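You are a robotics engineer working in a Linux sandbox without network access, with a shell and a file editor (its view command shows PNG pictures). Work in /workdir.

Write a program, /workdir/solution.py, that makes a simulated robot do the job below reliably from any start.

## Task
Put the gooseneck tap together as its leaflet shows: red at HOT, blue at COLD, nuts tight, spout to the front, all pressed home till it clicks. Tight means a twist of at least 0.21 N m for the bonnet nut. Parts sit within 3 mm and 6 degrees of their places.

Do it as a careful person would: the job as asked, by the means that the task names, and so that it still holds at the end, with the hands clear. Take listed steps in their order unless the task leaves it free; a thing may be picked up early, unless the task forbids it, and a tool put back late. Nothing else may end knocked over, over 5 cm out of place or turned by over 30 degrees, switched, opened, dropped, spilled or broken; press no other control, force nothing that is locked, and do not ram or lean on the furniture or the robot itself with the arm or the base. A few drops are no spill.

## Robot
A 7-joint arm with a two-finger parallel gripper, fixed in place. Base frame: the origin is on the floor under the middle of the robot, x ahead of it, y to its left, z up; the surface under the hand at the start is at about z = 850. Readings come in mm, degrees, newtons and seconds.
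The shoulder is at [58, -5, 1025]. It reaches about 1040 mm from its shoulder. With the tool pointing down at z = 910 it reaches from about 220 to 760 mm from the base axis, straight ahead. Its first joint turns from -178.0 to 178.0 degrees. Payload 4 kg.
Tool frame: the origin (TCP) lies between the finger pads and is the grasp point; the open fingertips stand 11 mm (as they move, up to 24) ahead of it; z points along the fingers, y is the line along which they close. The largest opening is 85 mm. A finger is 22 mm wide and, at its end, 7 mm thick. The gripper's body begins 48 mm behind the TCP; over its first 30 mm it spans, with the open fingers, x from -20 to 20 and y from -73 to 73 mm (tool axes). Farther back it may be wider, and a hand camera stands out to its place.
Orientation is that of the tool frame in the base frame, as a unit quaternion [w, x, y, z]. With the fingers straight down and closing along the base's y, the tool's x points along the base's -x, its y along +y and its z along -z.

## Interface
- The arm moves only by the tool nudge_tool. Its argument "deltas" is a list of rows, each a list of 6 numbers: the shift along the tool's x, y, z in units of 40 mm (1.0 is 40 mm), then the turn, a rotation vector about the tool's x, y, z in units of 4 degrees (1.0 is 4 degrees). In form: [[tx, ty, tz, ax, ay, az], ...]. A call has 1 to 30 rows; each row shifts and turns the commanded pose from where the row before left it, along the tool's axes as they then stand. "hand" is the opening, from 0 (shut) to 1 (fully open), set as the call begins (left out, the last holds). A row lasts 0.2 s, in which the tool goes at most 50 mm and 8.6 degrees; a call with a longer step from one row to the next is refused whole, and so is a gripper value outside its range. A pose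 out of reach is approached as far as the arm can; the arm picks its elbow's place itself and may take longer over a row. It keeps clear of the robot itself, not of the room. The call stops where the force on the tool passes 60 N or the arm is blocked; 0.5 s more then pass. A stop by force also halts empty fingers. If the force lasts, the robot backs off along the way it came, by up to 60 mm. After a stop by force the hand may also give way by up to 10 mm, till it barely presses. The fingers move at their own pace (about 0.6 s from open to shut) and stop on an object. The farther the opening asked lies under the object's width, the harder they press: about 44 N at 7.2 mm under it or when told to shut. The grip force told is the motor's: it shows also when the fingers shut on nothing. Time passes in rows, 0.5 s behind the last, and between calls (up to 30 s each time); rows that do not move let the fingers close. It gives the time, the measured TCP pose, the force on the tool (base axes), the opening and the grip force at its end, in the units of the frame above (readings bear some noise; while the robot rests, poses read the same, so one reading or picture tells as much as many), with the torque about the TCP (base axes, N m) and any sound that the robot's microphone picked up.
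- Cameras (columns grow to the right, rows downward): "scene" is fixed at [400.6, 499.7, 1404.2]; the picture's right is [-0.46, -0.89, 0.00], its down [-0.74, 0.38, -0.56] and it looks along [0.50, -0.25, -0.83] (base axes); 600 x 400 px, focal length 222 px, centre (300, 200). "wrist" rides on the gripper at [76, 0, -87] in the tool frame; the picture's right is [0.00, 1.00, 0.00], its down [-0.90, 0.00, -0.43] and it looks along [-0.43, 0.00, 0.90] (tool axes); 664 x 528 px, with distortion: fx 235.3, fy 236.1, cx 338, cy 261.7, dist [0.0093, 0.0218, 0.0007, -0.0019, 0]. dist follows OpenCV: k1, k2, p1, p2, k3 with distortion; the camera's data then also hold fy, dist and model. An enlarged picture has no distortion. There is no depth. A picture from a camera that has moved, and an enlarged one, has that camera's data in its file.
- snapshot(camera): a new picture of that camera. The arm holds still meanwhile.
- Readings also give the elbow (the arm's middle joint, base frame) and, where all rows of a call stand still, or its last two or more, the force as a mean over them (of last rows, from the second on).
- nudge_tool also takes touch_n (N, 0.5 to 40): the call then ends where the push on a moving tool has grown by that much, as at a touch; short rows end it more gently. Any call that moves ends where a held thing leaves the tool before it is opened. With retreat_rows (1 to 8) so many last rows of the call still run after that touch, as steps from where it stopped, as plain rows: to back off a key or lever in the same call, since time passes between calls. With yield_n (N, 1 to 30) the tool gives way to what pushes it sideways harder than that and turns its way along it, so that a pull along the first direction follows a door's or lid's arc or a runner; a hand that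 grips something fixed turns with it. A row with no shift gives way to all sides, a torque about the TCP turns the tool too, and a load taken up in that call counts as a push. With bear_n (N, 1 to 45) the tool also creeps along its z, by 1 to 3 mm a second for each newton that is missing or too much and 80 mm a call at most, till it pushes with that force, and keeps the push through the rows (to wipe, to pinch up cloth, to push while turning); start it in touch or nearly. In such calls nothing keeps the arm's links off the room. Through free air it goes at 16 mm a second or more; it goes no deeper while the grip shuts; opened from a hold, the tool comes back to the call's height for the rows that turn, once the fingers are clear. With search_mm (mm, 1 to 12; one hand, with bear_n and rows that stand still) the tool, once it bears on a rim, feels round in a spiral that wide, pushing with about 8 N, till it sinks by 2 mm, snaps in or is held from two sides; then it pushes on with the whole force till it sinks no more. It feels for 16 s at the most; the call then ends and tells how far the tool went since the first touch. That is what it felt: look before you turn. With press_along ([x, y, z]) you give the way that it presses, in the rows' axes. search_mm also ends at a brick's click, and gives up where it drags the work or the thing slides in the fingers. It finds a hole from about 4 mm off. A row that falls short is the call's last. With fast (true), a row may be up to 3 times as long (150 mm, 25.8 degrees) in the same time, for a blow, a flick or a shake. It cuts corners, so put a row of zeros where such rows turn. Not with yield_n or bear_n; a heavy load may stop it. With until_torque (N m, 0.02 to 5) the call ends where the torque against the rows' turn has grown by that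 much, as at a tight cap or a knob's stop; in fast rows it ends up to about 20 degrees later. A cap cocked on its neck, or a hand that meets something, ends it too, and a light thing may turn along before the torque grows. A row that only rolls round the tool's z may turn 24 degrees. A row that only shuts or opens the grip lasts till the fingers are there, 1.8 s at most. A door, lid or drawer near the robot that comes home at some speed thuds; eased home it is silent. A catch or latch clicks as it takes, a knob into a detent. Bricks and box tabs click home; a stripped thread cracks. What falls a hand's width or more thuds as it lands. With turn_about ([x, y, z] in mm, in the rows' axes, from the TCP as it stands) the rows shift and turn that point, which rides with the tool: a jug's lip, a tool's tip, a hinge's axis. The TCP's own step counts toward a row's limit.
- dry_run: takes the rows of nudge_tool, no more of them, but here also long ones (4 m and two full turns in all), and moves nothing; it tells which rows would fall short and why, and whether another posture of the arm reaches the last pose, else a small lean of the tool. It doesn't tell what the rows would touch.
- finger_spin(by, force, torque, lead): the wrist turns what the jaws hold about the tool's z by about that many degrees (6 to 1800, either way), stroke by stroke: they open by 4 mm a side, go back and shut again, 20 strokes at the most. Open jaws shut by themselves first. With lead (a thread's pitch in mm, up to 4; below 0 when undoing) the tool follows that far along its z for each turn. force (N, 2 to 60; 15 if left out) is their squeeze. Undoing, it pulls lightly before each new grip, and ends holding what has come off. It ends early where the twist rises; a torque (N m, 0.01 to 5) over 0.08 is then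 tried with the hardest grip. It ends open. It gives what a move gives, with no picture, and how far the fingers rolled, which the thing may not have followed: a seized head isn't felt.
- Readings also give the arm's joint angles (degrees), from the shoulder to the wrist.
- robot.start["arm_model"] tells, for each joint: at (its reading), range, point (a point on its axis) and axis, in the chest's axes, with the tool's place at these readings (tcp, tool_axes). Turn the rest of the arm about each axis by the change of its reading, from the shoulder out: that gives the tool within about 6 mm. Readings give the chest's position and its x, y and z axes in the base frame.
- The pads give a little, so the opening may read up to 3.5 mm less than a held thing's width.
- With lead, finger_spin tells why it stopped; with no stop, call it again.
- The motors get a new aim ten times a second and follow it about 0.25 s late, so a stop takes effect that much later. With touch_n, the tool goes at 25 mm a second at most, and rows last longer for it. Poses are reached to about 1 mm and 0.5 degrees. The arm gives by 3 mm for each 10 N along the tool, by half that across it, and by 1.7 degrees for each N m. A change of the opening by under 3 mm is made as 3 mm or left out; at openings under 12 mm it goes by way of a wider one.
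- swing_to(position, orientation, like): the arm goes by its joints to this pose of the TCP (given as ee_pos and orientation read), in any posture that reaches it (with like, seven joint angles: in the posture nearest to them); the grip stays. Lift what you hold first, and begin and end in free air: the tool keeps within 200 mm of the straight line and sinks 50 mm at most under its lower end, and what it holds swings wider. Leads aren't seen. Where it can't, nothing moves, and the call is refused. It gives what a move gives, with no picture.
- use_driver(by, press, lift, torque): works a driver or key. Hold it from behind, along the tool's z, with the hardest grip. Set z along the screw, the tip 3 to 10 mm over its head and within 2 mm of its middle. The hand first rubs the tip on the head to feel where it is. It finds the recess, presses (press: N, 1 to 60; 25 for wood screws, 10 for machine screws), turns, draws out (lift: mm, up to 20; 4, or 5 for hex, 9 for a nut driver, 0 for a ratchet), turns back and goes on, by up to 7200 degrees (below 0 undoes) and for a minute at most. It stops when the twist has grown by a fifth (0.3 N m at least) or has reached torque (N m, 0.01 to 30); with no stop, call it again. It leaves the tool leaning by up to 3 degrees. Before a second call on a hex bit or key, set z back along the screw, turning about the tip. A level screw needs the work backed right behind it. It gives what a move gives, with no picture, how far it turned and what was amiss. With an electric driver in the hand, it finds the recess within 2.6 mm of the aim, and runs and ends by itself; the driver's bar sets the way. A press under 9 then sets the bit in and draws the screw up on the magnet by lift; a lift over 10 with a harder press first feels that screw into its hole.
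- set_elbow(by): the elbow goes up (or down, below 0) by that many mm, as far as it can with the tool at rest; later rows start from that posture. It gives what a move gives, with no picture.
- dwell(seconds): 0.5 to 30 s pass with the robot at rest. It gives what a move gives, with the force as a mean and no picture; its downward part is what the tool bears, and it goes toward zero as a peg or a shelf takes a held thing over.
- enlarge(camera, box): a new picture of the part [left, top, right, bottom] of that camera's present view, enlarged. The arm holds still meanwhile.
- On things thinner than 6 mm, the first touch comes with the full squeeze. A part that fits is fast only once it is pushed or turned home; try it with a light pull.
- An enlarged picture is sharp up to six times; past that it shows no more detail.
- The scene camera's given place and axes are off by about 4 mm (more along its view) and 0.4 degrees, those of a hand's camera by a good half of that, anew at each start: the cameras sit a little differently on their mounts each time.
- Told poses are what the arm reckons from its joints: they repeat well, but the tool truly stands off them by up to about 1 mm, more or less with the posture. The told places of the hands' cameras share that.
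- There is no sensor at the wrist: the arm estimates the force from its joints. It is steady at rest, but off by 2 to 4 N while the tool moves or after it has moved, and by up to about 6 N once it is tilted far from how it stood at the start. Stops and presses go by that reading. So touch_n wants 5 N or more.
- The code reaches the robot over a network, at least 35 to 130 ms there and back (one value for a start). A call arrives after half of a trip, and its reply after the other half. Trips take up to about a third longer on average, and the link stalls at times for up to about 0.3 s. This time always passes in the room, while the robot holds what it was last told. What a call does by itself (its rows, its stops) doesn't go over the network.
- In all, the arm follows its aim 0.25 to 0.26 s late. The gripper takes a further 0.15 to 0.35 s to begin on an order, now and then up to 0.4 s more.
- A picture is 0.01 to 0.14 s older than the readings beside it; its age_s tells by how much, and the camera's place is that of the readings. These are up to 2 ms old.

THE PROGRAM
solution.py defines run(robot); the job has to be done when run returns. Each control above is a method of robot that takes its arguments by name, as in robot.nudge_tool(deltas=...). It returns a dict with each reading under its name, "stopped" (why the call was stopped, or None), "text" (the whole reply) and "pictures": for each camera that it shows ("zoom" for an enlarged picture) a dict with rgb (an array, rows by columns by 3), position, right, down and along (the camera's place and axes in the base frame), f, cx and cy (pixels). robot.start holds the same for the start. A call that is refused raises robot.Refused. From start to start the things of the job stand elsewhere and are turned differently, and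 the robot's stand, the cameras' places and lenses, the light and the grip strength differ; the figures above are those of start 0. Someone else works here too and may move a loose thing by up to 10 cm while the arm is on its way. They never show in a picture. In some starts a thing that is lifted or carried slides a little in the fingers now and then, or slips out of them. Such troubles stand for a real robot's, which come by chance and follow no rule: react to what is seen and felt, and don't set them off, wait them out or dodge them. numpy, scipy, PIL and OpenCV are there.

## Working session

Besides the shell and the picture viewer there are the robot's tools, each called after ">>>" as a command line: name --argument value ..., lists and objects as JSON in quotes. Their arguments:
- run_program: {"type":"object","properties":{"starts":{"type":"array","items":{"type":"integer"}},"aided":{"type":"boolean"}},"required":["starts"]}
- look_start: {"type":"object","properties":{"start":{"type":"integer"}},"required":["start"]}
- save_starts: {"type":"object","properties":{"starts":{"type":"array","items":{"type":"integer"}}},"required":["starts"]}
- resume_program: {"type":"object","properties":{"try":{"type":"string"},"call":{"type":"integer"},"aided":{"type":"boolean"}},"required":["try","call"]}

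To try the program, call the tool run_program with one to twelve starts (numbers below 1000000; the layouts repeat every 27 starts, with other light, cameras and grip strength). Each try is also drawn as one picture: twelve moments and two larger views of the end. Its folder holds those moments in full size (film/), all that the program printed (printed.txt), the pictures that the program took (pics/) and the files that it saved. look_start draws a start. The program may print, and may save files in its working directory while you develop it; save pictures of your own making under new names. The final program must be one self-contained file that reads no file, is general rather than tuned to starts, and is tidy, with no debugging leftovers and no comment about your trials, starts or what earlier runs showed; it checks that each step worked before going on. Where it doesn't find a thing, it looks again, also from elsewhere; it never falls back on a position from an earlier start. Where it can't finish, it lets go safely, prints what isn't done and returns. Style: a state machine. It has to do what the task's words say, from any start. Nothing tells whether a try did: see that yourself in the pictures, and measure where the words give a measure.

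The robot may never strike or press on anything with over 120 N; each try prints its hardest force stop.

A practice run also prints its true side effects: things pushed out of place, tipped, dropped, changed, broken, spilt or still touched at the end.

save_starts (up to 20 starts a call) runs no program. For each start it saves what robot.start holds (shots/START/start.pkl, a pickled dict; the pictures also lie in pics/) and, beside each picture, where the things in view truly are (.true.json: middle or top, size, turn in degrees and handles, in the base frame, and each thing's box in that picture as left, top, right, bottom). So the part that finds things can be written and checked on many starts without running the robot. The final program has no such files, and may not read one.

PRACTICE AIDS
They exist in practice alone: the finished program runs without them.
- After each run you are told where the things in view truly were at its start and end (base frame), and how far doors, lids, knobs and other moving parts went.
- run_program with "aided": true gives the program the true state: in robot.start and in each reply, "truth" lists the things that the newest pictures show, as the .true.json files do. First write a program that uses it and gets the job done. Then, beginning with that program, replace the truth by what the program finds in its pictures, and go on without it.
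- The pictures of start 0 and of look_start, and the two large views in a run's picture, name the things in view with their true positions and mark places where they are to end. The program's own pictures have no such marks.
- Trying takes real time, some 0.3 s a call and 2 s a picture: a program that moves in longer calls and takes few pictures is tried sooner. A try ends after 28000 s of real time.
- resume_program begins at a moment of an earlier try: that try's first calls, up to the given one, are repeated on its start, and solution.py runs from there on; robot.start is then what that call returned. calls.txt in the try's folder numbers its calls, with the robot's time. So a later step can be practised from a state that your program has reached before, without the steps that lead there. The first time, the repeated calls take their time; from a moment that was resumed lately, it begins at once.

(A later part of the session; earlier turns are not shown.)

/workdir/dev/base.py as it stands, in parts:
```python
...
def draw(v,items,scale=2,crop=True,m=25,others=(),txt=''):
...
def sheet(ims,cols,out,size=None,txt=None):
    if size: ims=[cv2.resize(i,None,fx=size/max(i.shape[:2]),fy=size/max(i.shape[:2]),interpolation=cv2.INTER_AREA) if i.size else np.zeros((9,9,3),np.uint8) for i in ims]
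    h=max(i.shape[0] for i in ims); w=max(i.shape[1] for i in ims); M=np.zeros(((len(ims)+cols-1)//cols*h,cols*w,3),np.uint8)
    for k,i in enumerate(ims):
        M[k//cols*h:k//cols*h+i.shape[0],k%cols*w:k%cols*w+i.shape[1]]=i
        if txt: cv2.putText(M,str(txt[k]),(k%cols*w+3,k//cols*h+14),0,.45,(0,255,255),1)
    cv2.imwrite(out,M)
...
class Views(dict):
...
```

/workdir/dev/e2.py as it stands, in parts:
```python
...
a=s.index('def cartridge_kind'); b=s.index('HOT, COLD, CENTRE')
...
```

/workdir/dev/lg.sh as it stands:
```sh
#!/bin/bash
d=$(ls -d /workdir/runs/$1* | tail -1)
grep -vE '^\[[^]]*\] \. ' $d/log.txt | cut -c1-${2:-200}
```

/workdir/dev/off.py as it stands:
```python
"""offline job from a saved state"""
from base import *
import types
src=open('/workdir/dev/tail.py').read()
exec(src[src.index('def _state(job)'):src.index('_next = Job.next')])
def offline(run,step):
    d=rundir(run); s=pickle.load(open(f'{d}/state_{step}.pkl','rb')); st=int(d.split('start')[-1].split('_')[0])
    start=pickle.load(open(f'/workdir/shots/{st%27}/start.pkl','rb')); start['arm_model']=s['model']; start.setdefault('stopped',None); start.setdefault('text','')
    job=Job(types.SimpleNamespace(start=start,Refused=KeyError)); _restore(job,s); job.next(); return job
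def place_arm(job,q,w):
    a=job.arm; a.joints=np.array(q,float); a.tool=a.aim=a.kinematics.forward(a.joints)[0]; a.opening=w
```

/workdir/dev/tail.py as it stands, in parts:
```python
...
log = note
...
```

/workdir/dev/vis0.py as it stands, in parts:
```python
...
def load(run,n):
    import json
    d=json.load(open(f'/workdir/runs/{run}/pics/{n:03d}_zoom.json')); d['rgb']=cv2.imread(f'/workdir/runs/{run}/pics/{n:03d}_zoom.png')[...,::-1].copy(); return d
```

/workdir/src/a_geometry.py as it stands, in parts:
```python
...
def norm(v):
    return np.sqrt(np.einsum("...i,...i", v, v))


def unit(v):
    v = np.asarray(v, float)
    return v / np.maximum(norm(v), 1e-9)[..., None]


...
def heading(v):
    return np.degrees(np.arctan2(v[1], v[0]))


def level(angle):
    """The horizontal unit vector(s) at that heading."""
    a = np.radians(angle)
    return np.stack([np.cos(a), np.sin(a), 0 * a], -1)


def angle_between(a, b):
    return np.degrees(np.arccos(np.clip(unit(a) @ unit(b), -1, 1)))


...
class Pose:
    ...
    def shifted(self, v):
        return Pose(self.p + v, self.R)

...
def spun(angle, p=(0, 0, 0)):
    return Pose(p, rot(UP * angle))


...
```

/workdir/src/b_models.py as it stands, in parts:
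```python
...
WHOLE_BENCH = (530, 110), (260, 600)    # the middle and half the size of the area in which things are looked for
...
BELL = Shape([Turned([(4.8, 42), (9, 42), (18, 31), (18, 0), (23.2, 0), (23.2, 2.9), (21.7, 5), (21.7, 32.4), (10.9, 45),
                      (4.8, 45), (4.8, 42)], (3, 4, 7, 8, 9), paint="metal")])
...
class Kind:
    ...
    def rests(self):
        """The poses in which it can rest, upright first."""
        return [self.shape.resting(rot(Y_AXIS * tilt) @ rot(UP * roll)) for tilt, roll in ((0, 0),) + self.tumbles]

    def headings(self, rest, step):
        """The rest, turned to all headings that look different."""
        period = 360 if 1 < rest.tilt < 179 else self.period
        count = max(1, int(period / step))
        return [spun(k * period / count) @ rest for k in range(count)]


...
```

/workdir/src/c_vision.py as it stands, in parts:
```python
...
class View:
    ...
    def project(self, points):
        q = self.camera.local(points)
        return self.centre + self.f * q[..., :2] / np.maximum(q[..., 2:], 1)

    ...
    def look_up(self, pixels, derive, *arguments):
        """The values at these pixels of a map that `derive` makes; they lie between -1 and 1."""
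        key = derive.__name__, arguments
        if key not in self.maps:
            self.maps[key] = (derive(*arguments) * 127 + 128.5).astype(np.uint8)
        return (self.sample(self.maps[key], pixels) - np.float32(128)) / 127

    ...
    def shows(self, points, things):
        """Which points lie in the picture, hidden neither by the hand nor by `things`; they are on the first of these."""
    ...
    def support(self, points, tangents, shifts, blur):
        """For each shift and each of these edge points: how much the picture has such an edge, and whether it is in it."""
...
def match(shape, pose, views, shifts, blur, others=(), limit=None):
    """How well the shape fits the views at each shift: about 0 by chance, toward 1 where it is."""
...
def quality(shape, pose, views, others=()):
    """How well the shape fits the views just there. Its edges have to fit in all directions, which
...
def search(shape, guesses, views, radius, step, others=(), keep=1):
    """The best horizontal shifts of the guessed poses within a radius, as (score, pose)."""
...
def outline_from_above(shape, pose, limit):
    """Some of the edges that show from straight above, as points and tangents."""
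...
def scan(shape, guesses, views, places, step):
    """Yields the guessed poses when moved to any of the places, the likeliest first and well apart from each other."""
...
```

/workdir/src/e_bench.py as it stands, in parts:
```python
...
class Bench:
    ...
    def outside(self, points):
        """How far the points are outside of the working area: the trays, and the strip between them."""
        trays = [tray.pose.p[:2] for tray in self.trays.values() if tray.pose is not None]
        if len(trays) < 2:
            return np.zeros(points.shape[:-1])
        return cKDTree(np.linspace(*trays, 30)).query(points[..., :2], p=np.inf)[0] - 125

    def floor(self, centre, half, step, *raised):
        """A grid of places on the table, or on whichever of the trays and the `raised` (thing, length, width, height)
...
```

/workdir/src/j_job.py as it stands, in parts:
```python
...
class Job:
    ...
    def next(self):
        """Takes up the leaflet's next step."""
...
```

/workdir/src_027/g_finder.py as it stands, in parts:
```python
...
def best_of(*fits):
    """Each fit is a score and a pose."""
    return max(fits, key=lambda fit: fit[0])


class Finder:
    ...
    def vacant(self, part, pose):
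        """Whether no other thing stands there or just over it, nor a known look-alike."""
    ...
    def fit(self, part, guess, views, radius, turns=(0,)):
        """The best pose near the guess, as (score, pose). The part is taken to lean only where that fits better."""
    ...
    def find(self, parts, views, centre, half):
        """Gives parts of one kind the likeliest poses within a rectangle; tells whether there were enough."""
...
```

View /tmp/a.png

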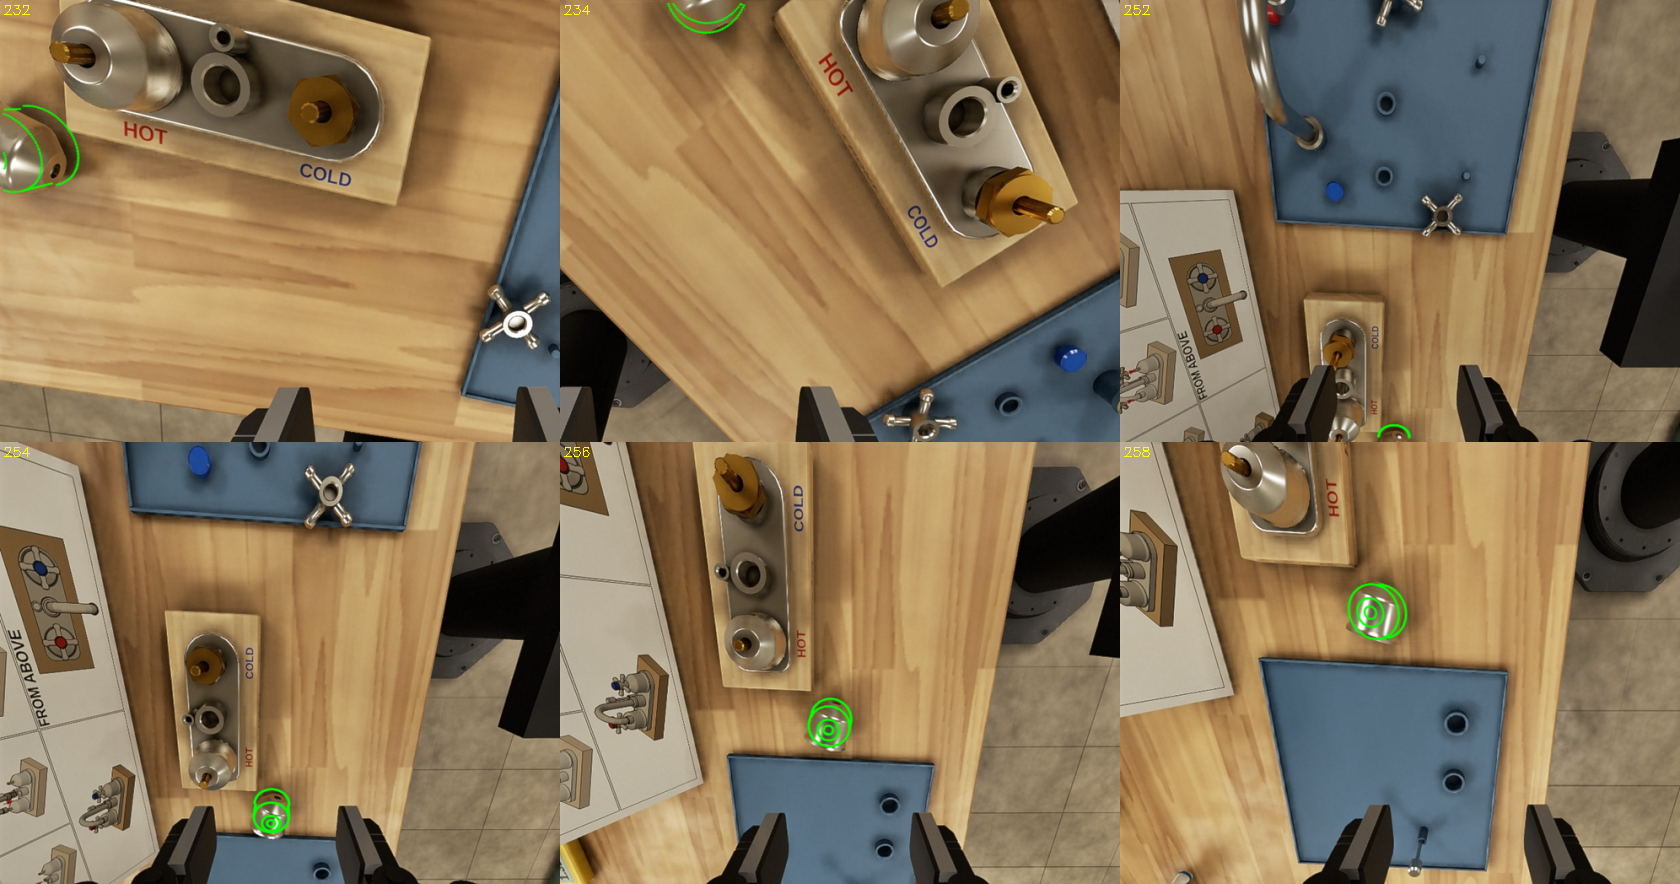

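```bash
cd /workdir/dev; cat > t20.py <<'E'
from off import *
import base
g=base.Finder.find.__globals__
run='028_start60'; V=Views(run); job=offline(run,5); part=job.part; part.upright=False
vs=[V[n] for n in range(248,263,2)]
kind=part.kind; F=job.finder
T=np.array([556,270,872.])
guesses=[p for r in part.rests for p in kind.headings(r,10)]
places=job.bench.floor(*WHOLE_BENCH,2.5,(job.body,95,45,28),(job.body,78,26,40)); far=job.bench.outside(places)>20
t=time.time()
for i,p in enumerate(itertools.islice(scan(kind.shape,guesses,vs,places[~far],2.5),400)):
    m=p@kind.shape.middle
    if F.vacant(part,p) or norm(m-T)<15: print(i,m.round(),round(p.tilt),round(heading(p.axis)),F.vacant(part,p), '<<<' if norm(m-T)<15 else '')
print(time.time()-t)
res=[F.fit(part,spun(0,np.r_[T[:2],850])@p,vs,8) for p in kind.headings(kind.rests[1],15)]
for s,p in sorted(res,key=lambda f:-f[0])[:4]: print(round(s,2),(p@kind.shape.middle).round(),round(p.tilt),round(heading(p.axis)))
s,p=best_of(*res)
sheet([draw(v,[(kind.shape,p)],4,True,60) for v in vs[3:6]]+[draw(V[232],[(kind.shape,p)],2,True,60)],4,'/tmp/a.png',400)
E
python t20.py | tail -60
```

```text
343 [ 450. -178.  876.] 93 -10 True 
344 [450. -52. 876.] 93 20 True 
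345 [682. 260. 872.] 131 -170 True 
346 [568. 138. 871.] 93 -10 True 
347 [545. 530. 877.] 131 -90 True 
348 [465. 370. 877.] 131 -170 True 
349 [ 528. -265.  876.] 93 90 True 
350 [585. 278. 872.] 131 -100 True 
352 [548. 140. 871.] 93 10 True 
353 [ 552. -268.  876.] 93 90 True 
354 [410. -72. 871.] 93 -160 True 
355 [ 450. -135.  876.] 93 10 True 
356 [642. 358. 877.] 131 180 True 
357 [ 515. -265.  876.] 93 80 True 
358 [ 485. -262.  876.] 93 90 True 
359 [455. 538. 877.] 131 -90 True 
360 [535. 292. 871.] 93 -90 True 
361 [620. 582. 872.] 131 -130 True 
362 [622.  95. 912.] 131 20 True 
363 [ 538. -268.  876.] 93 90 True 
364 [ 462. -263.  876.] 93 80 True 
365 [412. 348. 871.] 93 30 True 
366 [618. 142. 911.] 93 160 True 
367 [462. -85. 876.] 93 20 True 
368 [560. 288. 872.] 131 90 True 
369 [480. 528. 877.] 131 -100 True 
370 [420.  50. 871.] 93 -160 True 
371 [500. 592. 871.] 93 -30 True 
372 [ 422. -105.  879.] 93 -160 True 
373 [605.  82. 912.] 180 0 True 
374 [665. 592. 871.] 93 60 True 
375 [ 575. -268.  876.] 93 90 True 
376 [588. 532. 877.] 131 -100 True 
377 [688. 188. 872.] 131 180 True 
378 [578.  20. 871.] 93 -90 True 
379 [568. -10. 871.] 93 90 True 
380 [638. 378. 877.] 131 180 True 
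381 [560. 278. 872.] 0 0 True <<<
382 [518. 285. 871.] 93 160 True 
383 [542. 270. 872.] 131 -170 True <<<
384 [425.  38. 871.] 93 -160 True 
385 [570.  68. 899.] 93 -150 True 
386 [680. 145. 872.] 131 180 True 
387 [ 635. -115.  876.] 93 160 True 
388 [420. 402. 871.] 93 -160 True 
389 [622. 155. 911.] 93 160 True 
390 [620. -12. 871.] 93 90 True 
392 [640. -78. 876.] 93 160 True 
393 [610. 123. 911.] 93 -20 True 
394 [668. 580. 871.] 93 -90 True 
395 [ 618. -273.  876.] 93 80 True 
396 [ 500. -262.  876.] 93 90 True 
397 [578. 528. 877.] 131 -90 True 
398 [645. -15. 871.] 93 80 True 
399 [678. 312. 880.] 131 180 True 
24.160450220108032
0.51 [555. 269. 873.] 93 -109
0.38 [559. 267. 874.] 93 -117
0.29 [557. 277. 872.] 97 75
0.28 [559. 268. 876.] 93 -17
```

View /tmp/a.png

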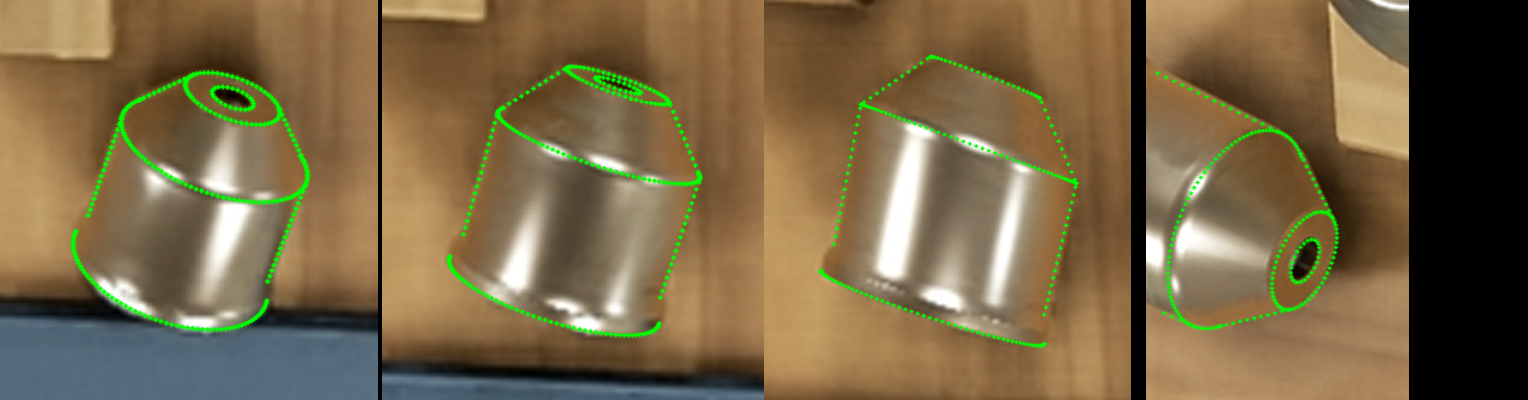

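```bash
cd /workdir/dev; python t20.py > /tmp/o.txt; head -40 /tmp/o.txt; grep '<<<' /tmp/o.txt; grep -h -B1 -A6 "heard: thud" ../runs/0[12]*/log.txt | grep -c thud; for f in ../runs/0[12][0-9]*/log.txt; do grep -H -E "confirm .* [0-9.]+ \[.*\] \S+ ([3-9][0-9]|1[0-9][0-9])\.[0-9] " $f | awk '{ for(i=1;i<=NF;i++) if ($i ~ /^0\.[3-9]/) {print; break}}' | grep -v button | cut -c9-130; done | head -50
```

```text
0 [542.  82. 871.] 93 180 True 
1 [545. 100. 871.] 93 180 True 
2 [542.  72. 871.] 93 180 True 
3 [545. 110. 871.] 93 180 True 
4 [545. 132. 871.] 93 180 True 
5 [545. 120. 871.] 93 180 True 
6 [550. 208. 871.] 93 180 True 
7 [550. 198. 871.] 93 180 True 
8 [548. 178. 871.] 93 180 True 
9 [570. 180. 871.] 93 180 True 
10 [545. 142. 871.] 93 180 True 
11 [548. 188. 871.] 93 180 True 
12 [548. 158. 871.] 93 180 True 
13 [568. 142. 871.] 93 180 True 
14 [568. 155. 871.] 93 180 True 
15 [548. 168. 871.] 93 180 True 
16 [565. 120. 871.] 93 180 True 
17 [570. 190. 871.] 93 180 True 
18 [645. 498. 877.] 131 180 True 
19 [418. 488. 871.] 93 180 True 
20 [555. 145. 871.] 93 0 True 
21 [555. 155. 871.] 93 0 True 
22 [540.  92. 871.] 93 170 True 
23 [418. 505. 871.] 93 170 True 
24 [542.  62. 871.] 93 180 True 
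25 [565. 102. 871.] 93 180 True 
26 [550. 125. 871.] 93 0 True 
27 [560. 128. 871.] 93 180 True 
28 [418. 518. 871.] 93 170 True 
29 [555. 135. 871.] 93 0 True 
30 [475. 535. 877.] 131 -90 True 
31 [645. 508. 877.] 131 180 True 
32 [568. 165. 871.] 93 180 True 
33 [560. 138. 871.] 93 180 True 
34 [555. 175. 871.] 93 0 True 
35 [645. 488. 877.] 131 180 True 
36 [418. 528. 871.] 93 170 True 
37 [555. 185. 871.] 93 0 True 
38 [565.  92. 871.] 93 180 True 
39 [588. 110. 911.] 93 0 True 
156 [560. 270. 871.] 93 0 True <<<
296 [558. 282. 872.] 131 -90 True <<<
381 [560. 278. 872.] 0 0 True <<<
383 [542. 270. 872.] 131 -170 True <<<
15
014_start0/log.txt:[36 187s] confirm hot cartridge 0.66 [414.5 434.7 887.7] -210.2 0.0 | truth off [0.5 0.7 1.7] yaw 151.0
014_start0/log.txt:[58 224s] confirm tap body 0.69 [548.8 195.4 885.2] 60.9 0.0 | truth off [0.8 0.4 0.2] yaw 61.0 tilt 0
014_start22/log.txt:[36 194s] confirm hot cartridge 0.72 [386.6 342. 886.] -44.3 0.0 | truth off [-0.4 -0. 0.] yaw 134.0 t
014_start22/log.txt:[50 212s] confirm hot cartridge 0.69 [388.1 341.7 887.] -234.7 0.1 | truth off [1.1 -0.3 1.] yaw 134.0
014_start22/log.txt:[73 253s] confirm tap body 0.71 [503.7 100. 884.9] 80.4 0.0 | truth off [-0.3 -0. -0.1] yaw 81.0 tilt 
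014_start22/log.txt:[77 262s] confirm cold cartridge 0.2 [365.3 175.8 881.8] 80.7 0.0 | truth off [0.3 -0.2 0.8] yaw 81.0 
014_start22/log.txt:[85 282s] confirm cold cartridge 0.2 [365.1 175.8 881.8] -98.8 0.0 | truth off [0.1 -0.2 0.8] yaw 81.0
014_start22/log.txt:[150 466s] confirm cold cartridge 0.24 [365.3 176. 881.9] 81.5 0.0 | truth off [0.3 -0. 0.9] yaw 81.0 
014_start22/log.txt:[173 534s] confirm cold cartridge 0.21 [365.1 176.1 881.5] 80.9 0.1 | truth off [0.1 0.1 0.5] yaw 81.0
014_start22/log.txt:[196 604s] confirm cold cartridge 0.45 [365.4 176.1 881.1] 81.7 0.1 | truth off [0.4 0.1 0.1] yaw 81.0
014_start22/log.txt:[218 638s] confirm tap body 0.69 [504. 99.8 901.9] 80.6 0.0 | truth off [-0. -0.2 16.9] yaw 81.0 tilt 
014_start22/log.txt:[247 801s] confirm tap body 0.67 [504.3 99.7 901.9] 80.4 0.0 | truth off [0.3 -0.3 16.9] yaw 81.0 tilt
014_start22/log.txt:[251 807s] confirm bonnet nut 0.69 [508.9 437.1 862.6] 30.8 0.0 | truth off [-0.1 0.1 0.6] yaw 91.0 ti
014_start22/log.txt:[276 991s] confirm tap body 0.68 [503.9 99.8 901.9] 80.5 0.0 | truth off [-0.1 -0.2 16.9] yaw 81.0 til
014_start22/log.txt:[302 1046s] confirm tap body 0.66 [504.1 99.8 901.9] 80.5 0.0 | truth off [0.1 -0.2 16.9] yaw 81.0 til
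014_start22/log.txt:[306 1052s] confirm bell cover 0.59 [517.7 378.2 877.3] 0.1 0.0 | truth off [-0.3 0.2 0.3] yaw 159.0 t
014_start22/log.txt:[328 1097s] confirm tap body 0.65 [504. 99.8 901.9] 80.5 0.0 | truth off [-0. -0.2 16.9] yaw 81.0 tilt
014_start22/log.txt:[356 1144s] confirm tap body 0.65 [503.9 99.8 901.9] 80.6 0.0 | truth off [-0.1 -0.2 16.9] yaw 81.0 ti
014_start22/log.txt:[386 1204s] confirm tap body 0.56 [504.2 99.7 909.9] 80.5 0.0 | truth off [0.2 -0.3 24.9] yaw 81.0 til
014_start22/log.txt:[416 1287s] confirm tap body 0.54 [520.1 97.2 939.9] 80.4 0.0 | truth off [16.1 -2.8 54.9] yaw 81.0 ti
014_start22/log.txt:[421 1301s] confirm cross handle 0.47 [448.3 -311. 867.5] 10.7 180.0 | truth off [0.3 0. 0.5] yaw 13.0
016_start22/log.txt:[29 56s] confirm tap body 0.52 [520.2 97. 940.] 80.5 0.0 | truth off [16.2 -3. 55.] yaw 81.0 tilt 0
017_start22/log.txt:[29 63s] confirm tap body 0.54 [519.8 97.1 939.9] 80.5 0.0 | truth off [15.8 -2.9 54.9] yaw 81.0 tilt 
017_start22/log.txt:[58 133s] confirm tap body 0.5 [520. 97.1 939.9] 80.4 0.0 | truth off [16. -2.9 54.9] yaw 81.0 tilt 0
017_start22/log.txt:[103 278s] confirm tap body 0.52 [520.3 97.1 939.9] 80.5 0.0 | truth off [16.3 -2.9 54.9] yaw 81.0 til
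017_start22/log.txt:[107 291s] confirm tap body 0.53 [520.1 97.1 939.9] 80.4 0.0 | truth off [16.1 -2.9 54.9] yaw 81.0 til
018_start0/log.txt:[36 244s] confirm hot cartridge 0.73 [414.4 434.7 887.3] -209.6 0.0 | truth off [0.4 0.7 1.3] yaw 151.0
018_start0/log.txt:[58 283s] confirm tap body 0.7 [548.7 195.6 885.5] 60.9 0.0 | truth off [0.7 0.6 0.5] yaw 61.0 tilt 0
018_start0/log.txt:[62 292s] confirm cold cartridge 0.71 [398.7 247.4 881.7] -221.8 0.1 | truth off [0.7 0.4 0.7] yaw 138.
018_start0/log.txt:[84 333s] confirm tap body 0.68 [549. 195.6 902.4] 61.0 0.0 | truth off [1. 0.6 17.4] yaw 61.0 tilt 0
018_start0/log.txt:[113 533s] confirm tap body 0.69 [548.7 195.8 902.4] 60.6 0.0 | truth off [0.7 0.8 17.4] yaw 61.0 tilt 
018_start0/log.txt:[146 733s] confirm tap body 0.69 [548.9 195.4 902.5] 60.4 0.0 | truth off [0.9 0.4 17.5] yaw 61.0 tilt 
018_start0/log.txt:[159 771s] confirm tap body 0.69 [548.7 195.3 902.5] 60.3 0.0 | truth off [0.7 0.3 17.5] yaw 61.0 tilt 
018_start0/log.txt:[163 782s] confirm bell cover 0.6 [568. 507.6 878.7] 0.1 0.0 | truth off [-0. 0.6 1.7] yaw 155.0 tilt 0
018_start0/log.txt:[184 829s] confirm tap body 0.7 [548.9 195.3 902.5] 60.4 0.0 | truth off [0.9 0.3 17.5] yaw 61.0 tilt 0
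018_start0/log.txt:[188 837s] confirm bell cover 0.68 [543.2 592.7 878.5] -0.0 0.0 | truth off [0.2 0.7 1.5] yaw 67.0 tilt
018_start0/log.txt:[199 852s] confirm bell cover 0.01 [538.1 592.7 875.8] -0.0 0.0 | truth off [-4.9 0.7 -1.2] yaw 67.0 ti
018_start14/log.txt:[58 273s] confirm tap body 0.72 [508.4 144. 883.6] 80.6 0.0 | truth off [0.4 1. -1.4] yaw 81.0 tilt 0
018_start14/log.txt:[62 280s] confirm cold cartridge 0.78 [396.5 227. 880.2] -97.7 0.0 | truth off [0.5 1. -0.8] yaw 82.0 
018_start14/log.txt:[85 322s] confirm cold cartridge 0.64 [411. 151.4 857.] -112.5 90.0 | truth off [15. -74.6 -24.] yaw 8
018_start14/log.txt:[94 342s] confirm cold cartridge 0.66 [410.9 151.3 858.1] -112.7 90.0 | truth off [14.9 -74.7 -22.9] y
018_start14/log.txt:[101 353s] confirm cold cartridge 0.68 [411.1 151.3 857.7] -112.7 90.0 | truth off [15.1 -74.7 -23.3] 
018_start14/log.txt:[108 365s] confirm cold cartridge 0.67 [410.9 151.2 857.9] -112.6 90.0 | truth off [14.9 -74.8 -23.1] 
018_start14/log.txt:[117 383s] confirm cold cartridge 0.68 [411. 151.2 858.] -112.8 90.0 | truth off [15. -74.8 -23.] yaw 
018_start14/log.txt:[124 394s] confirm cold cartridge 0.69 [411. 151.1 857.7] -112.7 90.0 | truth off [15. -74.9 -23.3] ya
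018_start14/log.txt:[131 404s] confirm cold cartridge 0.58 [411.1 151.4 857.7] -112.7 90.0 | truth off [15.1 -74.6 -23.3] 
018_start23/log.txt:[90 352s] confirm bonnet nut 0.75 [503. 365.3 862.3] -3.5 0.0 | truth off [0. 0.3 0.3] yaw 57.0 tilt 0
018_start23/log.txt:[172 758s] confirm bell cover 0.71 [599.2 517.6 877.3] -0.1 0.1 | truth off [0.2 -0.4 0.3] yaw 142.0 t
018_start23/log.txt:[235 875s] confirm pull rod 0.68 [524.5 168.7 859.5] -203.8 90.0 | truth off [53.5 -342.3 -34.5] yaw -
018_start23/log.txt:[244 898s] confirm pull rod 0.7 [522.4 170.4 859.5] -203.5 90.0 | truth off [51.4 -340.6 -34.5] yaw -8
```

```bash
cd /workdir/dev; cat > cases.py <<'E'
import glob,re,pickle
cases=[]
for f in sorted(glob.glob('/workdir/runs/0[12][0-9]_*/log.txt')):
    run=f.split('/')[-2]
    if run<'019': continue
    step=None; wide=[]; last=None
    for l in open(f):
        m=re.search(r'#### step (\d+)',l)
        if m: step=int(m[1]); wide=[]
        if '== PICK' in l: wide=[]
        m=re.match(r'\[(\d+) \S+ \. picture \[[^]]*\] (\d+) from',l)
        if m and int(m[2]) in (130,205) and step is not None:
            if wide and (wide[-1][0]!=int(m[2]) or len(wide[-1][1])>=(2 if int(m[2])==130 else 8)): wide.append((int(m[2]),[]))
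            if not wide: wide.append((int(m[2]),[]))
            wide[-1][1].append(int(m[1]))
        m=re.match(r'\[(\d+) \S+ confirm ([a-z ]+) ([\d.]+) \[(\S+) (\S+) (\S+)\] (\S+) (\S+)',l)
        if m and m[2]!='tap body' and float(m[3])>.45 and wide:
            for r,ns in wide: cases.append((run,step,m[2],r,ns,[float(m[i]) for i in (4,5,6)],float(m[8]),int(m[1])))
            wide=[]
cases=[c for c in cases if c[0]!='028_start60']
for r,ns in ((205,list(range(248,263,2))),(205,None),(130,[232,234])):
    if ns: cases.append(('028_start60',5,'bell cover',r,ns,[555,269,873],93,0))
import sys
from base import Views
V=Views('028_start60'); N=[n for n in sorted(V.info) if V.info[n][0]['radius']==205][16:]
for k in range(0,len(N),8): cases.append(('028_start60',5,'bell cover',205,N[k:k+8],[555,269,873],93,0))
pickle.dump(cases,open('cases.pkl','wb'))
for c in cases: print(c)
E
python cases.py
```

```text
('019_start0', 9, 'cross handle', 130, [291, 293], [363.9, -128.3, 863.0], 6.6, 313)
('019_start0', 9, 'cross handle', 205, [295, 297, 299, 301, 303, 305, 307, 309], [363.9, -128.3, 863.0], 6.6, 313)
('019_start14', 6, 'pull rod', 130, [331, 333], [466.1, 389.0, 858.7], 85.5, 337)
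('019_start26', 3, 'bonnet nut', 130, [134, 136], [566.7, 486.0, 862.0], 0.0, 140)
('020_start0', 10, 'hot button', 130, [335, 337], [584.0, -60.0, 863.1], 180.0, 343)
('020_start7', 5, 'bell cover', 130, [197, 199], [450.5, 397.5, 877.4], 0.1, 203)
('020_start7', 11, 'cold button', 205, [430, 433, 435, 437, 439, 441, 443, 445], [337.6, -34.9, 857.2], 180.0, 449)
('020_start7', 11, 'cold button', 205, [470, 472, 474, 476, 478, 480, 482, 484], [337.8, -34.9, 857.4], 180.0, 488)
('020_start7', 11, 'cold button', 205, [510, 513, 515, 517, 519, 521, 523, 525], [337.6, -34.9, 856.7], 180.0, 529)
('021_start31', 11, 'cold button', 130, [422, 424], [436.8, 73.8, 860.2], 170.0, 428)
('021_start32', 2, 'bonnet nut', 205, [245, 247, 249, 251, 253, 255, 257, 259], [439.4, 320.9, 862.1], 180.0, 263)
('021_start32', 2, 'bonnet nut', 205, [284, 286, 288, 290, 292, 294, 296, 298], [439.7, 320.9, 861.6], 180.0, 302)
('021_start32', 2, 'bonnet nut', 205, [324, 326, 328, 330, 332, 334, 336, 338], [439.5, 321.1, 861.7], 180.0, 342)
('021_start34', 11, 'cold button', 205, [414, 417, 419, 421, 423, 425, 427, 429], [337.2, -34.6, 857.8], 180.0, 433)
('021_start34', 11, 'cold button', 205, [455, 457, 459, 461, 463, 465, 467, 469], [337.4, -34.4, 858.0], 180.0, 473)
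('021_start34', 11, 'cold button', 205, [495, 498, 500, 502, 504, 506, 508, 510], [337.0, -34.4, 857.6], 180.0, 514)
('025_start35', 6, 'pull rod', 205, [287, 289, 291, 293, 295, 297, 299, 301], [468.5, 593.1, 893.6], 1.8, 305)
('025_start36', 4, 'bell cover', 130, [167, 169], [601.6, 311.8, 878.0], 1.4, 173)
('025_start37', 1, 'cold cartridge', 130, [81, 83], [473.1, 104.3, 859.4], 90.0, 87)
('025_start39', 11, 'cold button', 205, [353, 355, 357, 359, 361, 363, 365, 367], [392.5, -388.1, 862.1], 0.0, 371)
('025_start42', 9, 'cross handle', 130, [314, 316], [617.4, 224.8, 861.9], 180.0, 344)
('025_start42', 9, 'cross handle', 205, [326, 328, 330, 332, 334, 336, 338, 340], [617.4, 224.8, 861.9], 180.0, 344)
('027_start52', 3, 'bonnet nut', 130, [134, 136], [451.0, 311.1, 862.4], 0.0, 140)
('027_start53', 5, 'bell cover', 130, [241, 243], [603.0, 541.0, 877.6], 0.1, 247)
('027_start53', 7, 'spout', 130, [377, 379], [465.0, 355.9, 862.7], 94.1, 408)
('027_start53', 7, 'spout', 205, [390, 392, 394, 396, 398, 400, 402, 404], [465.0, 355.9, 862.7], 94.1, 408)
('027_start53', 9, 'cross handle', 130, [517, 520], [623.1, -13.3, 867.2], 0.0, 530)
('028_start54', 10, 'hot button', 130, [390, 393], [512.7, -225.6, 863.4], 163.5, 399)
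('028_start55', 4, 'bell cover', 130, [169, 171], [606.5, 379.2, 877.1], 0.0, 175)
('028_start59', 10, 'hot button', 130, [353, 355], [490.8, -110.3, 863.9], 90.0, 359)
('028_start62', 6, 'pull rod', 205, [232, 234, 236, 238, 240, 242, 245, 247], [469.0, 593.5, 893.5], 1.7, 251)
('028_start62', 11, 'cold button', 130, [430, 432], [496.8, -64.4, 863.9], 90.0, 436)
('028_start64', 0, 'hot cartridge', 130, [40, 43], [519.1, 106.7, 881.7], 0.1, 72)
('028_start64', 0, 'hot cartridge', 205, [50, 52, 54, 56, 58, 60, 62, 64], [519.1, 106.7, 881.7], 0.1, 72)
('028_start64', 10, 'hot button', 130, [391, 393], [589.1, -78.3, 862.8], 0.0, 413)
('028_start64', 10, 'hot button', 205, [395, 397, 399, 401, 403, 405, 407, 409], [589.1, -78.3, 862.8], 0.0, 413)
('028_start60', 5, 'bell cover', 205, [248, 250, 252, 254, 256, 258, 260, 262], [555, 269, 873], 93, 0)
('028_start60', 5, 'bell cover', 130, [232, 234], [555, 269, 873], 93, 0)
('028_start60', 5, 'bell cover', 205, [301, 303, 305, 307, 309, 311, 313, 315], [555, 269, 873], 93, 0)
('028_start60', 5, 'bell cover', 205, [325, 327, 329, 331, 333, 335, 337, 339], [555, 269, 873], 93, 0)
('028_start60', 5, 'bell cover', 205, [384, 386, 388, 390, 392, 394, 396, 398], [555, 269, 873], 93, 0)
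```

```bash
cd /workdir/dev; ./lg.sh 028_start64 150 | awk '/step 0/,/step 1 /' | head -20;  ./lg.sh 028_start64 150 | awk '/step 10/,/step 11 /' | head -12; cat > t21.py <<'E'
from off import *
import base, os
g=base.Finder.find.__globals__; g['note']=lambda *a,**k: None
def shares_of(tangents):
    return (unit(tangents*(1,1,0)) @ level(np.arange(0,180,45)).T * norm(tangents[:,:2])[:,None])**4
def scans(shape, guesses, views, places, step):
    found, tiles = collections.defaultdict(list), (places[:, :2] // 120) @ (1, 100)
    tiles = [np.nonzero(tiles == tile)[0] for tile in np.unique(tiles)]
    for guess in guesses:
        points, tangents = outline_from_above(shape, guess, 36 + int(shape.radius / 2))
        if not len(points): continue
        t=guess.R[:, :1].T*0
        h=heading(guess.axis) if 1<guess.tilt<179 else 0
        sh=(unit(tangents*(1,1,0)) @ level(h+np.arange(0,180,45)).T * norm(tangents[:,:2])[:,None])**4
        W=np.c_[np.full(len(points),1/len(points)), sh/np.maximum(sh.sum(0),1)].astype(np.float32)
        total, seen = np.zeros((len(places),5)), np.zeros(len(places))
        for view in views:
            pixels = view.project(guess @ shape.middle + places)
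            inside = view.inside(pixels, 10)
            seen += inside
            if shape.paint in ("red", "blue"):
                inside[inside] = view.look_up(pixels[inside], view.paint_map, shape.paint, view.f / 80) > 0.5
            for chosen in filter(len, (tile[inside[tile]] for tile in tiles)):
                total[chosen] += view.support(points, tangents, places[chosen], 0.5 * step)[0]@W
        T=total/(seen+.4)[:,None]; m,lo,bal=T[:,0],T[:,1:].min(1),T[:,1:].mean(1)
        for name,scores in dict(mean=m,bal=bal,q15=np.minimum(m,.15+lo),q05=np.minimum(m,.05+lo),half=(m+lo)/2,lo=lo).items():
            found[name] += [(scores[i], guess, i) for i in np.argsort(-scores)[:300] if scores[i] > 0.03]
    def gen(found):
        best = []
        for s, guess, i in sorted(found, key=lambda f: -f[0]):
            pose = guess.shifted(places[i])
            if all(norm(pose @ shape.middle - other @ shape.middle) > max(8, shape.radius / 4) or angle_between(pose.axis, other.axis) > 40 for other in best):
                best.append(pose); yield s,pose
    return {k:gen(v) for k,v in found.items()}
def rank(job,part,vs,centre,half,T,tilt):
    kind=part.kind; F=job.finder
    step, turn = next((step, turn) for least, step, turn in F.GRAINS if part.shape.radius > least)
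    guesses=[p for r in part.rests for p in kind.headings(r,turn)]
    places=job.bench.floor(centre,half,step,*([] if part.upright else [(job.body,95,45,28),(job.body,78,26,40)])); far=job.bench.outside(places)>20
    zone=places[far==(job.bench.outside(T[None])[0]>20)]; out={}
    for name,G in scans(kind.sketch or kind.shape,guesses,vs,zone,step).items():
        n=0; out[name]='-'
        for s,p in itertools.islice(G,50):
            if norm((p@kind.shape.middle-T)[:2])<7 and (abs(p.tilt-tilt)<35 or kind.shape.radius<15): out[name]=f'{n}({s:.2f})'; break
            n+=F.vacant(part,p)
    return ' '.join(f'{k}={v}' for k,v in out.items())
if __name__=='__main__':
  cases=pickle.load(open('cases.pkl','rb'))
  for run,step,name,r,ns,T,tilt,_ in cases[int(sys.argv[1])::2]:
    if run<'025' or (name=='pull rod' and tilt<20): continue
    V=Views(run); job=offline(run,step); part=job.part; part.upright=False; vs=[V[n] for n in ns]
    area=WHOLE_BENCH if r==205 else (vs[0].point[:2],(135,135))
    print(run,name,r,tilt,rank(job,part,vs,*area,np.array(T),tilt),flush=True)
E
python t21.py 0 > /tmp/o0.txt 2>&1 & python t21.py 1 > /tmp/o1.txt 2>&1; wait; cat /tmp/o0.txt /tmp/o1.txt | sort
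```

```text
[32 732s] #### step 0 after call 32
[32 732s] == LOCATE hot cartridge
[37 782s] confirm hot cartridge 0.25 [589.4 -78.3 884.4] -177.4 0.0 | truth off [70.4 -184.3 3.4] yaw 165.0 tilt 0
[43 806s] find hot cartridge [(0.33, ([589., -78., 885.]), 0), (0.22, ([587., -83., 884.]), 5)]
[48 838s] confirm hot cartridge 0.26 [589.4 -78.2 883.7] -182.1 0.0 | truth off [70.4 -184.2 2.7] yaw 165.0 tilt 0
[48 838s] find hot cartridge []
[64 873s] find hot cartridge [(0.35, ([590., -78., 886.]), 0), (0.33, ([519., 107., 882.]), 0), (0.12, ([520., 100., 881.]), 0)]
[68 899s] confirm hot cartridge 0.25 [588.7 -77.6 889.4] 82.1 0.0 | truth off [69.7 -183.6 8.4] yaw 165.0 tilt 0
[68 902s] find hot cartridge [(0.33, ([519., 107., 882.]), 0), (0.12, ([520., 100., 881.]), 0), (-0.18, ([773., -304., 881.]), 0)]
[72 918s] confirm hot cartridge 0.57 [519.1 106.7 881.7] -194.0 0.1 | truth off [0.1 0.7 0.7] yaw 165.0 tilt 0
[72 918s] == PICK hot cartridge
[74 922s] plan 0 [0. 0. 62.47] -90 0 20.8 None 0
[76 923s] still hot cartridge 0.51 [0. 0. 0.] [0.14 -0.13 -0.01] -0.13
[79 929s] == INSERT hot cartridge
[81 936s] in hand [(0.71, ([0.6, 0., 0.2]), ([-0.1, 0., -0.5])), (0.64, ([0.6, 0.1, 0.4]), ([-0., 0.1, -0.8])), (0.56, ([0.6, 0.2, 0.4]), ([-0.4, 0.1,
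[82 937s] still tap body 0.66 [0. 0. 0.] [0.05 0.15 -0.01] -0.07
[85 942s] at entry [-0.38 0.3 30.88] 0.1
[87 945s] touch at gap 22.1 [0.46 -0.24 22.08]
[90 952s] pressed to gap -0.1 [0.61 1.93 -0.08] 0
[93 957s] == CHECK hot cartridge
[385 1927s] #### step 10 after call 385
[385 1927s] == LOCATE hot button
[389 1936s] confirm hot button 0.0 [526.5 104.5 859.1] -0.0 180.0 | truth off [-63.5 182.5 -2.9] yaw -158.0 tilt 0
[393 1947s] find hot button [(0.0, ([593., 175., 885.]), 90), (0.0, ([595., 173., 888.]), 51), (0.0, ([588., 182., 888.]), 90)]
[409 1984s] find hot button [(0.84, ([589., -78., 863.]), 0), (0.71, ([589., -78., 866.]), 180), (0.68, ([589., -79., 864.]), 38)]
[413 2003s] confirm hot button 0.71 [589.1 -78.3 862.8] -0.0 0.0 | truth off [-0.9 -0.3 0.8] yaw -158.0 tilt 0
[413 2003s] == PICK hot button
[415 2016s] plan 29 [0. 0. 31.81] -144 0 31 None 0
[417 2019s] still hot button 0.73 [0. 0. 0.] [0.07 0.24 -0.] 0.0
[420 2023s] == INSERT hot button
[422 2033s] in hand [(0.71, ([-0.5, 0., -0.2]), ([0., 0., -0.])), (0.65, ([-0.7, 0., 0.]), ([0., -0.1, 0.])), (0.57, ([-0.8, -0., 0.1]), ([0.1, -0.2, 
[423 2036s] still tap body 0.51 [0. 0. 0.] [0.03 -0.35 0.01] -0.09
025_start36 bell cover 130 1.4 mean=0(0.51) bal=0(0.51) q15=0(0.51) q05=0(0.51) half=0(0.51) lo=0(0.50)
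025_start37 cold cartridge 130 90.0 mean=0(0.30) bal=0(0.36) q15=0(0.25) q05=1(0.15) half=1(0.20) lo=7(0.10)
025_start39 cold button 205 0.0 mean=1(0.49) bal=1(0.49) q15=1(0.49) q05=0(0.49) half=0(0.48) lo=0(0.47)
025_start42 cross handle 130 180.0 mean=- bal=- q15=- q05=- half=- lo=-
025_start42 cross handle 205 180.0 mean=2(0.27) bal=2(0.33) q15=2(0.27) q05=3(0.27) half=2(0.29) lo=1(0.30)
027_start52 bonnet nut 130 0.0 mean=0(0.52) bal=0(0.58) q15=0(0.52) q05=0(0.52) half=0(0.53) lo=0(0.55)
027_start53 bell cover 130 0.1 mean=0(0.50) bal=1(0.50) q15=0(0.50) q05=0(0.50) half=0(0.49) lo=1(0.49)
027_start53 cross handle 130 0.0 mean=- bal=- q15=- q05=- half=- lo=-
027_start53 spout 130 94.1 mean=- bal=- q15=- q05=- half=- lo=-
027_start53 spout 205 94.1 mean=0(0.28) bal=0(0.36) q15=0(0.28) q05=0(0.27) half=0(0.27) lo=0(0.27)
028_start54 hot button 130 163.5 mean=0(0.64) bal=0(0.64) q15=0(0.64) q05=0(0.64) half=0(0.63) lo=0(0.61)
028_start55 bell cover 130 0.0 mean=0(0.47) bal=0(0.47) q15=0(0.47) q05=0(0.46) half=0(0.44) lo=1(0.42)
028_start59 hot button 130 90.0 mean=0(0.47) bal=0(0.50) q15=0(0.47) q05=0(0.47) half=0(0.45) lo=0(0.48)
028_start60 bell cover 130 93 mean=- bal=- q15=- q05=- half=- lo=-
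028_start60 bell cover 205 93 mean=- bal=- q15=- q05=- half=- lo=-
028_start60 bell cover 205 93 mean=- bal=- q15=- q05=- half=- lo=43(0.23)
028_start60 bell cover 205 93 mean=39(0.33) bal=3(0.36) q15=2(0.33) q05=0(0.33) half=0(0.31) lo=0(0.30)
028_start60 bell cover 205 93 mean=46(0.32) bal=9(0.34) q15=3(0.32) q05=0(0.32) half=1(0.30) lo=1(0.29)
028_start62 cold button 130 90.0 mean=0(0.37) bal=0(0.48) q15=0(0.37) q05=0(0.37) half=0(0.40) lo=0(0.42)
028_start64 hot button 130 0.0 mean=- bal=- q15=- q05=- half=- lo=-
028_start64 hot button 205 0.0 mean=0(0.62) bal=0(0.62) q15=0(0.62) q05=0(0.62) half=0(0.61) lo=0(0.60)
028_start64 hot cartridge 130 0.1 mean=- bal=- q15=- q05=- half=- lo=-
028_start64 hot cartridge 205 0.1 mean=1(0.41) bal=1(0.43) q15=1(0.41) q05=1(0.41) half=1(0.41) lo=0(0.42)
```

```bash
cd /workdir/dev; cat > t22.py <<'E'
from t21 import *
run='028_start60'; V=Views(run); job=offline(run,5); part=job.part; part.upright=False; kind=part.kind; F=job.finder
cases=[c for c in pickle.load(open('cases.pkl','rb')) if c[0]==run and c[3]==205]
T=np.array([555,269,873.]); ims=[]
for c in cases:
    vs=[V[n] for n in c[4]]
    res=[F.fit(part,spun(0,np.r_[T[:2],850])@p,vs,8) for p in kind.headings(kind.rests[1],15)]
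    s,p=best_of(*res); print(c[4][0],round(s,2),(p@kind.shape.middle).round(),round(p.tilt),round(heading(p.axis)))
    pts,tg=outline_from_above(BELL,p,52)
    for v in vs:
        if v.inside(v.project(T),10):
            print('   ',v.camera.p.round(),[round(float(v.support(pts,tg,np.zeros((1,3)),b)[0].mean()),2) for b in (1.25,.8,.4)],round(quality(BELL,p,[v]),2), round(v.shows(pts,[(BELL,p)]).mean(),2))
            ims.append(draw(v,[(BELL,p)],3,True,40))
    places=job.bench.floor(*WHOLE_BENCH,2.5); places=places[job.bench.outside(places)<20]
    G=scans(BELL,[q for r in part.rests for q in kind.headings(r,10)],vs,places,2.5)
    print('   ',[(round(float(s),2),(q@BELL.middle).round().tolist(),round(q.tilt),F.vacant(part,q)) for s,q in itertools.islice(G['q05'],0,40,5)])
sheet(ims,6,'/tmp/a.png',260)
E
python t22.py
```

```text
248 0.51 [555. 269. 873.] 93 -109
    [ 544.   57. 1213.] [0.23, 0.25, 0.25] 0.58 0.52
    [ 530.  178. 1213.] [0.05, 0.06, 0.08] 0.45 0.56
    [ 479.  267. 1213.] [0.24, 0.26, 0.25] 0.5 0.54
    [(0.33, [642.0, 492.0, 877.0], 131, True), (0.32, [642.0, 480.0, 877.0], 131, True), (0.28, [592.0, -80.0, 877.0], 131, True), (0.27, [620.0, 142.0, 872.0], 180, np.False_), (0.26, [468.0, 538.0, 876.0], 93, True), (0.25, [570.0, 532.0, 877.0], 131, True), (0.25, [608.0, 90.0, 871.0], 93, np.False_), (0.24, [642.0, 468.0, 877.0], 131, True)]
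301 0.54 [554. 270. 873.] 93 -108
    [ 548.  184. 1213.] [0.02, 0.06, 0.08] 0.46 0.56
    [ 543.  311. 1213.] [0.5, 0.54, 0.54] 0.52 0.96
    [ 493.  404. 1213.] [0.62, 0.59, 0.59] 0.57 0.9
    [ 440.  471. 1213.] [0.52, 0.52, 0.52] 0.47 0.9
    [(0.33, [555.0, 270.0, 871.0], 93, True), (0.27, [482.0, 378.0, 877.0], 0, True), (0.25, [650.0, 545.0, 877.0], 131, True), (0.24, [565.0, 270.0, 872.0], 131, True), (0.23, [650.0, 498.0, 877.0], 131, True), (0.23, [615.0, 138.0, 872.0], 180, np.False_), (0.22, [660.0, 542.0, 877.0], 131, True), (0.22, [642.0, 438.0, 877.0], 131, True)]
325 0.48 [555. 269. 873.] 93 -109
    [ 478.  267. 1213.] [0.25, 0.28, 0.28] 0.51 0.54
    [ 531.  179. 1213.] [-0.0, 0.01, 0.02] 0.42 0.56
    [ 544.   57. 1214.] [0.23, 0.24, 0.24] 0.51 0.52
    [(0.34, [645.0, 510.0, 877.0], 131, True), (0.31, [648.0, 520.0, 877.0], 131, True), (0.29, [565.0, -78.0, 877.0], 131, True), (0.27, [615.0, 140.0, 872.0], 180, np.False_), (0.26, [445.0, -258.0, 876.0], 93, True), (0.25, [582.0, 65.0, 871.0], 93, True), (0.25, [608.0, 85.0, 871.0], 93, np.False_), (0.25, [612.0, 78.0, 872.0], 0, np.False_)]
384 0.53 [554. 270. 873.] 93 -108
    [ 546.  184. 1213.] [-0.01, 0.07, 0.1] 0.48 0.56
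    [ 542.  311. 1213.] [0.49, 0.53, 0.52] 0.48 0.96
    [ 492.  404. 1213.] [0.62, 0.6, 0.6] 0.58 0.9
    [ 439.  472. 1213.] [0.52, 0.52, 0.52] 0.42 0.9
    [(0.32, [555.0, 270.0, 871.0], 93, True), (0.28, [468.0, 552.0, 876.0], 93, True), (0.25, [650.0, 545.0, 877.0], 131, True), (0.24, [630.0, 290.0, 871.0], 93, True), (0.23, [648.0, 468.0, 877.0], 131, True), (0.23, [615.0, 192.0, 871.0], 93, np.False_), (0.22, [615.0, 138.0, 872.0], 180, np.False_), (0.22, [452.0, -48.0, 876.0], 93, True)]
```

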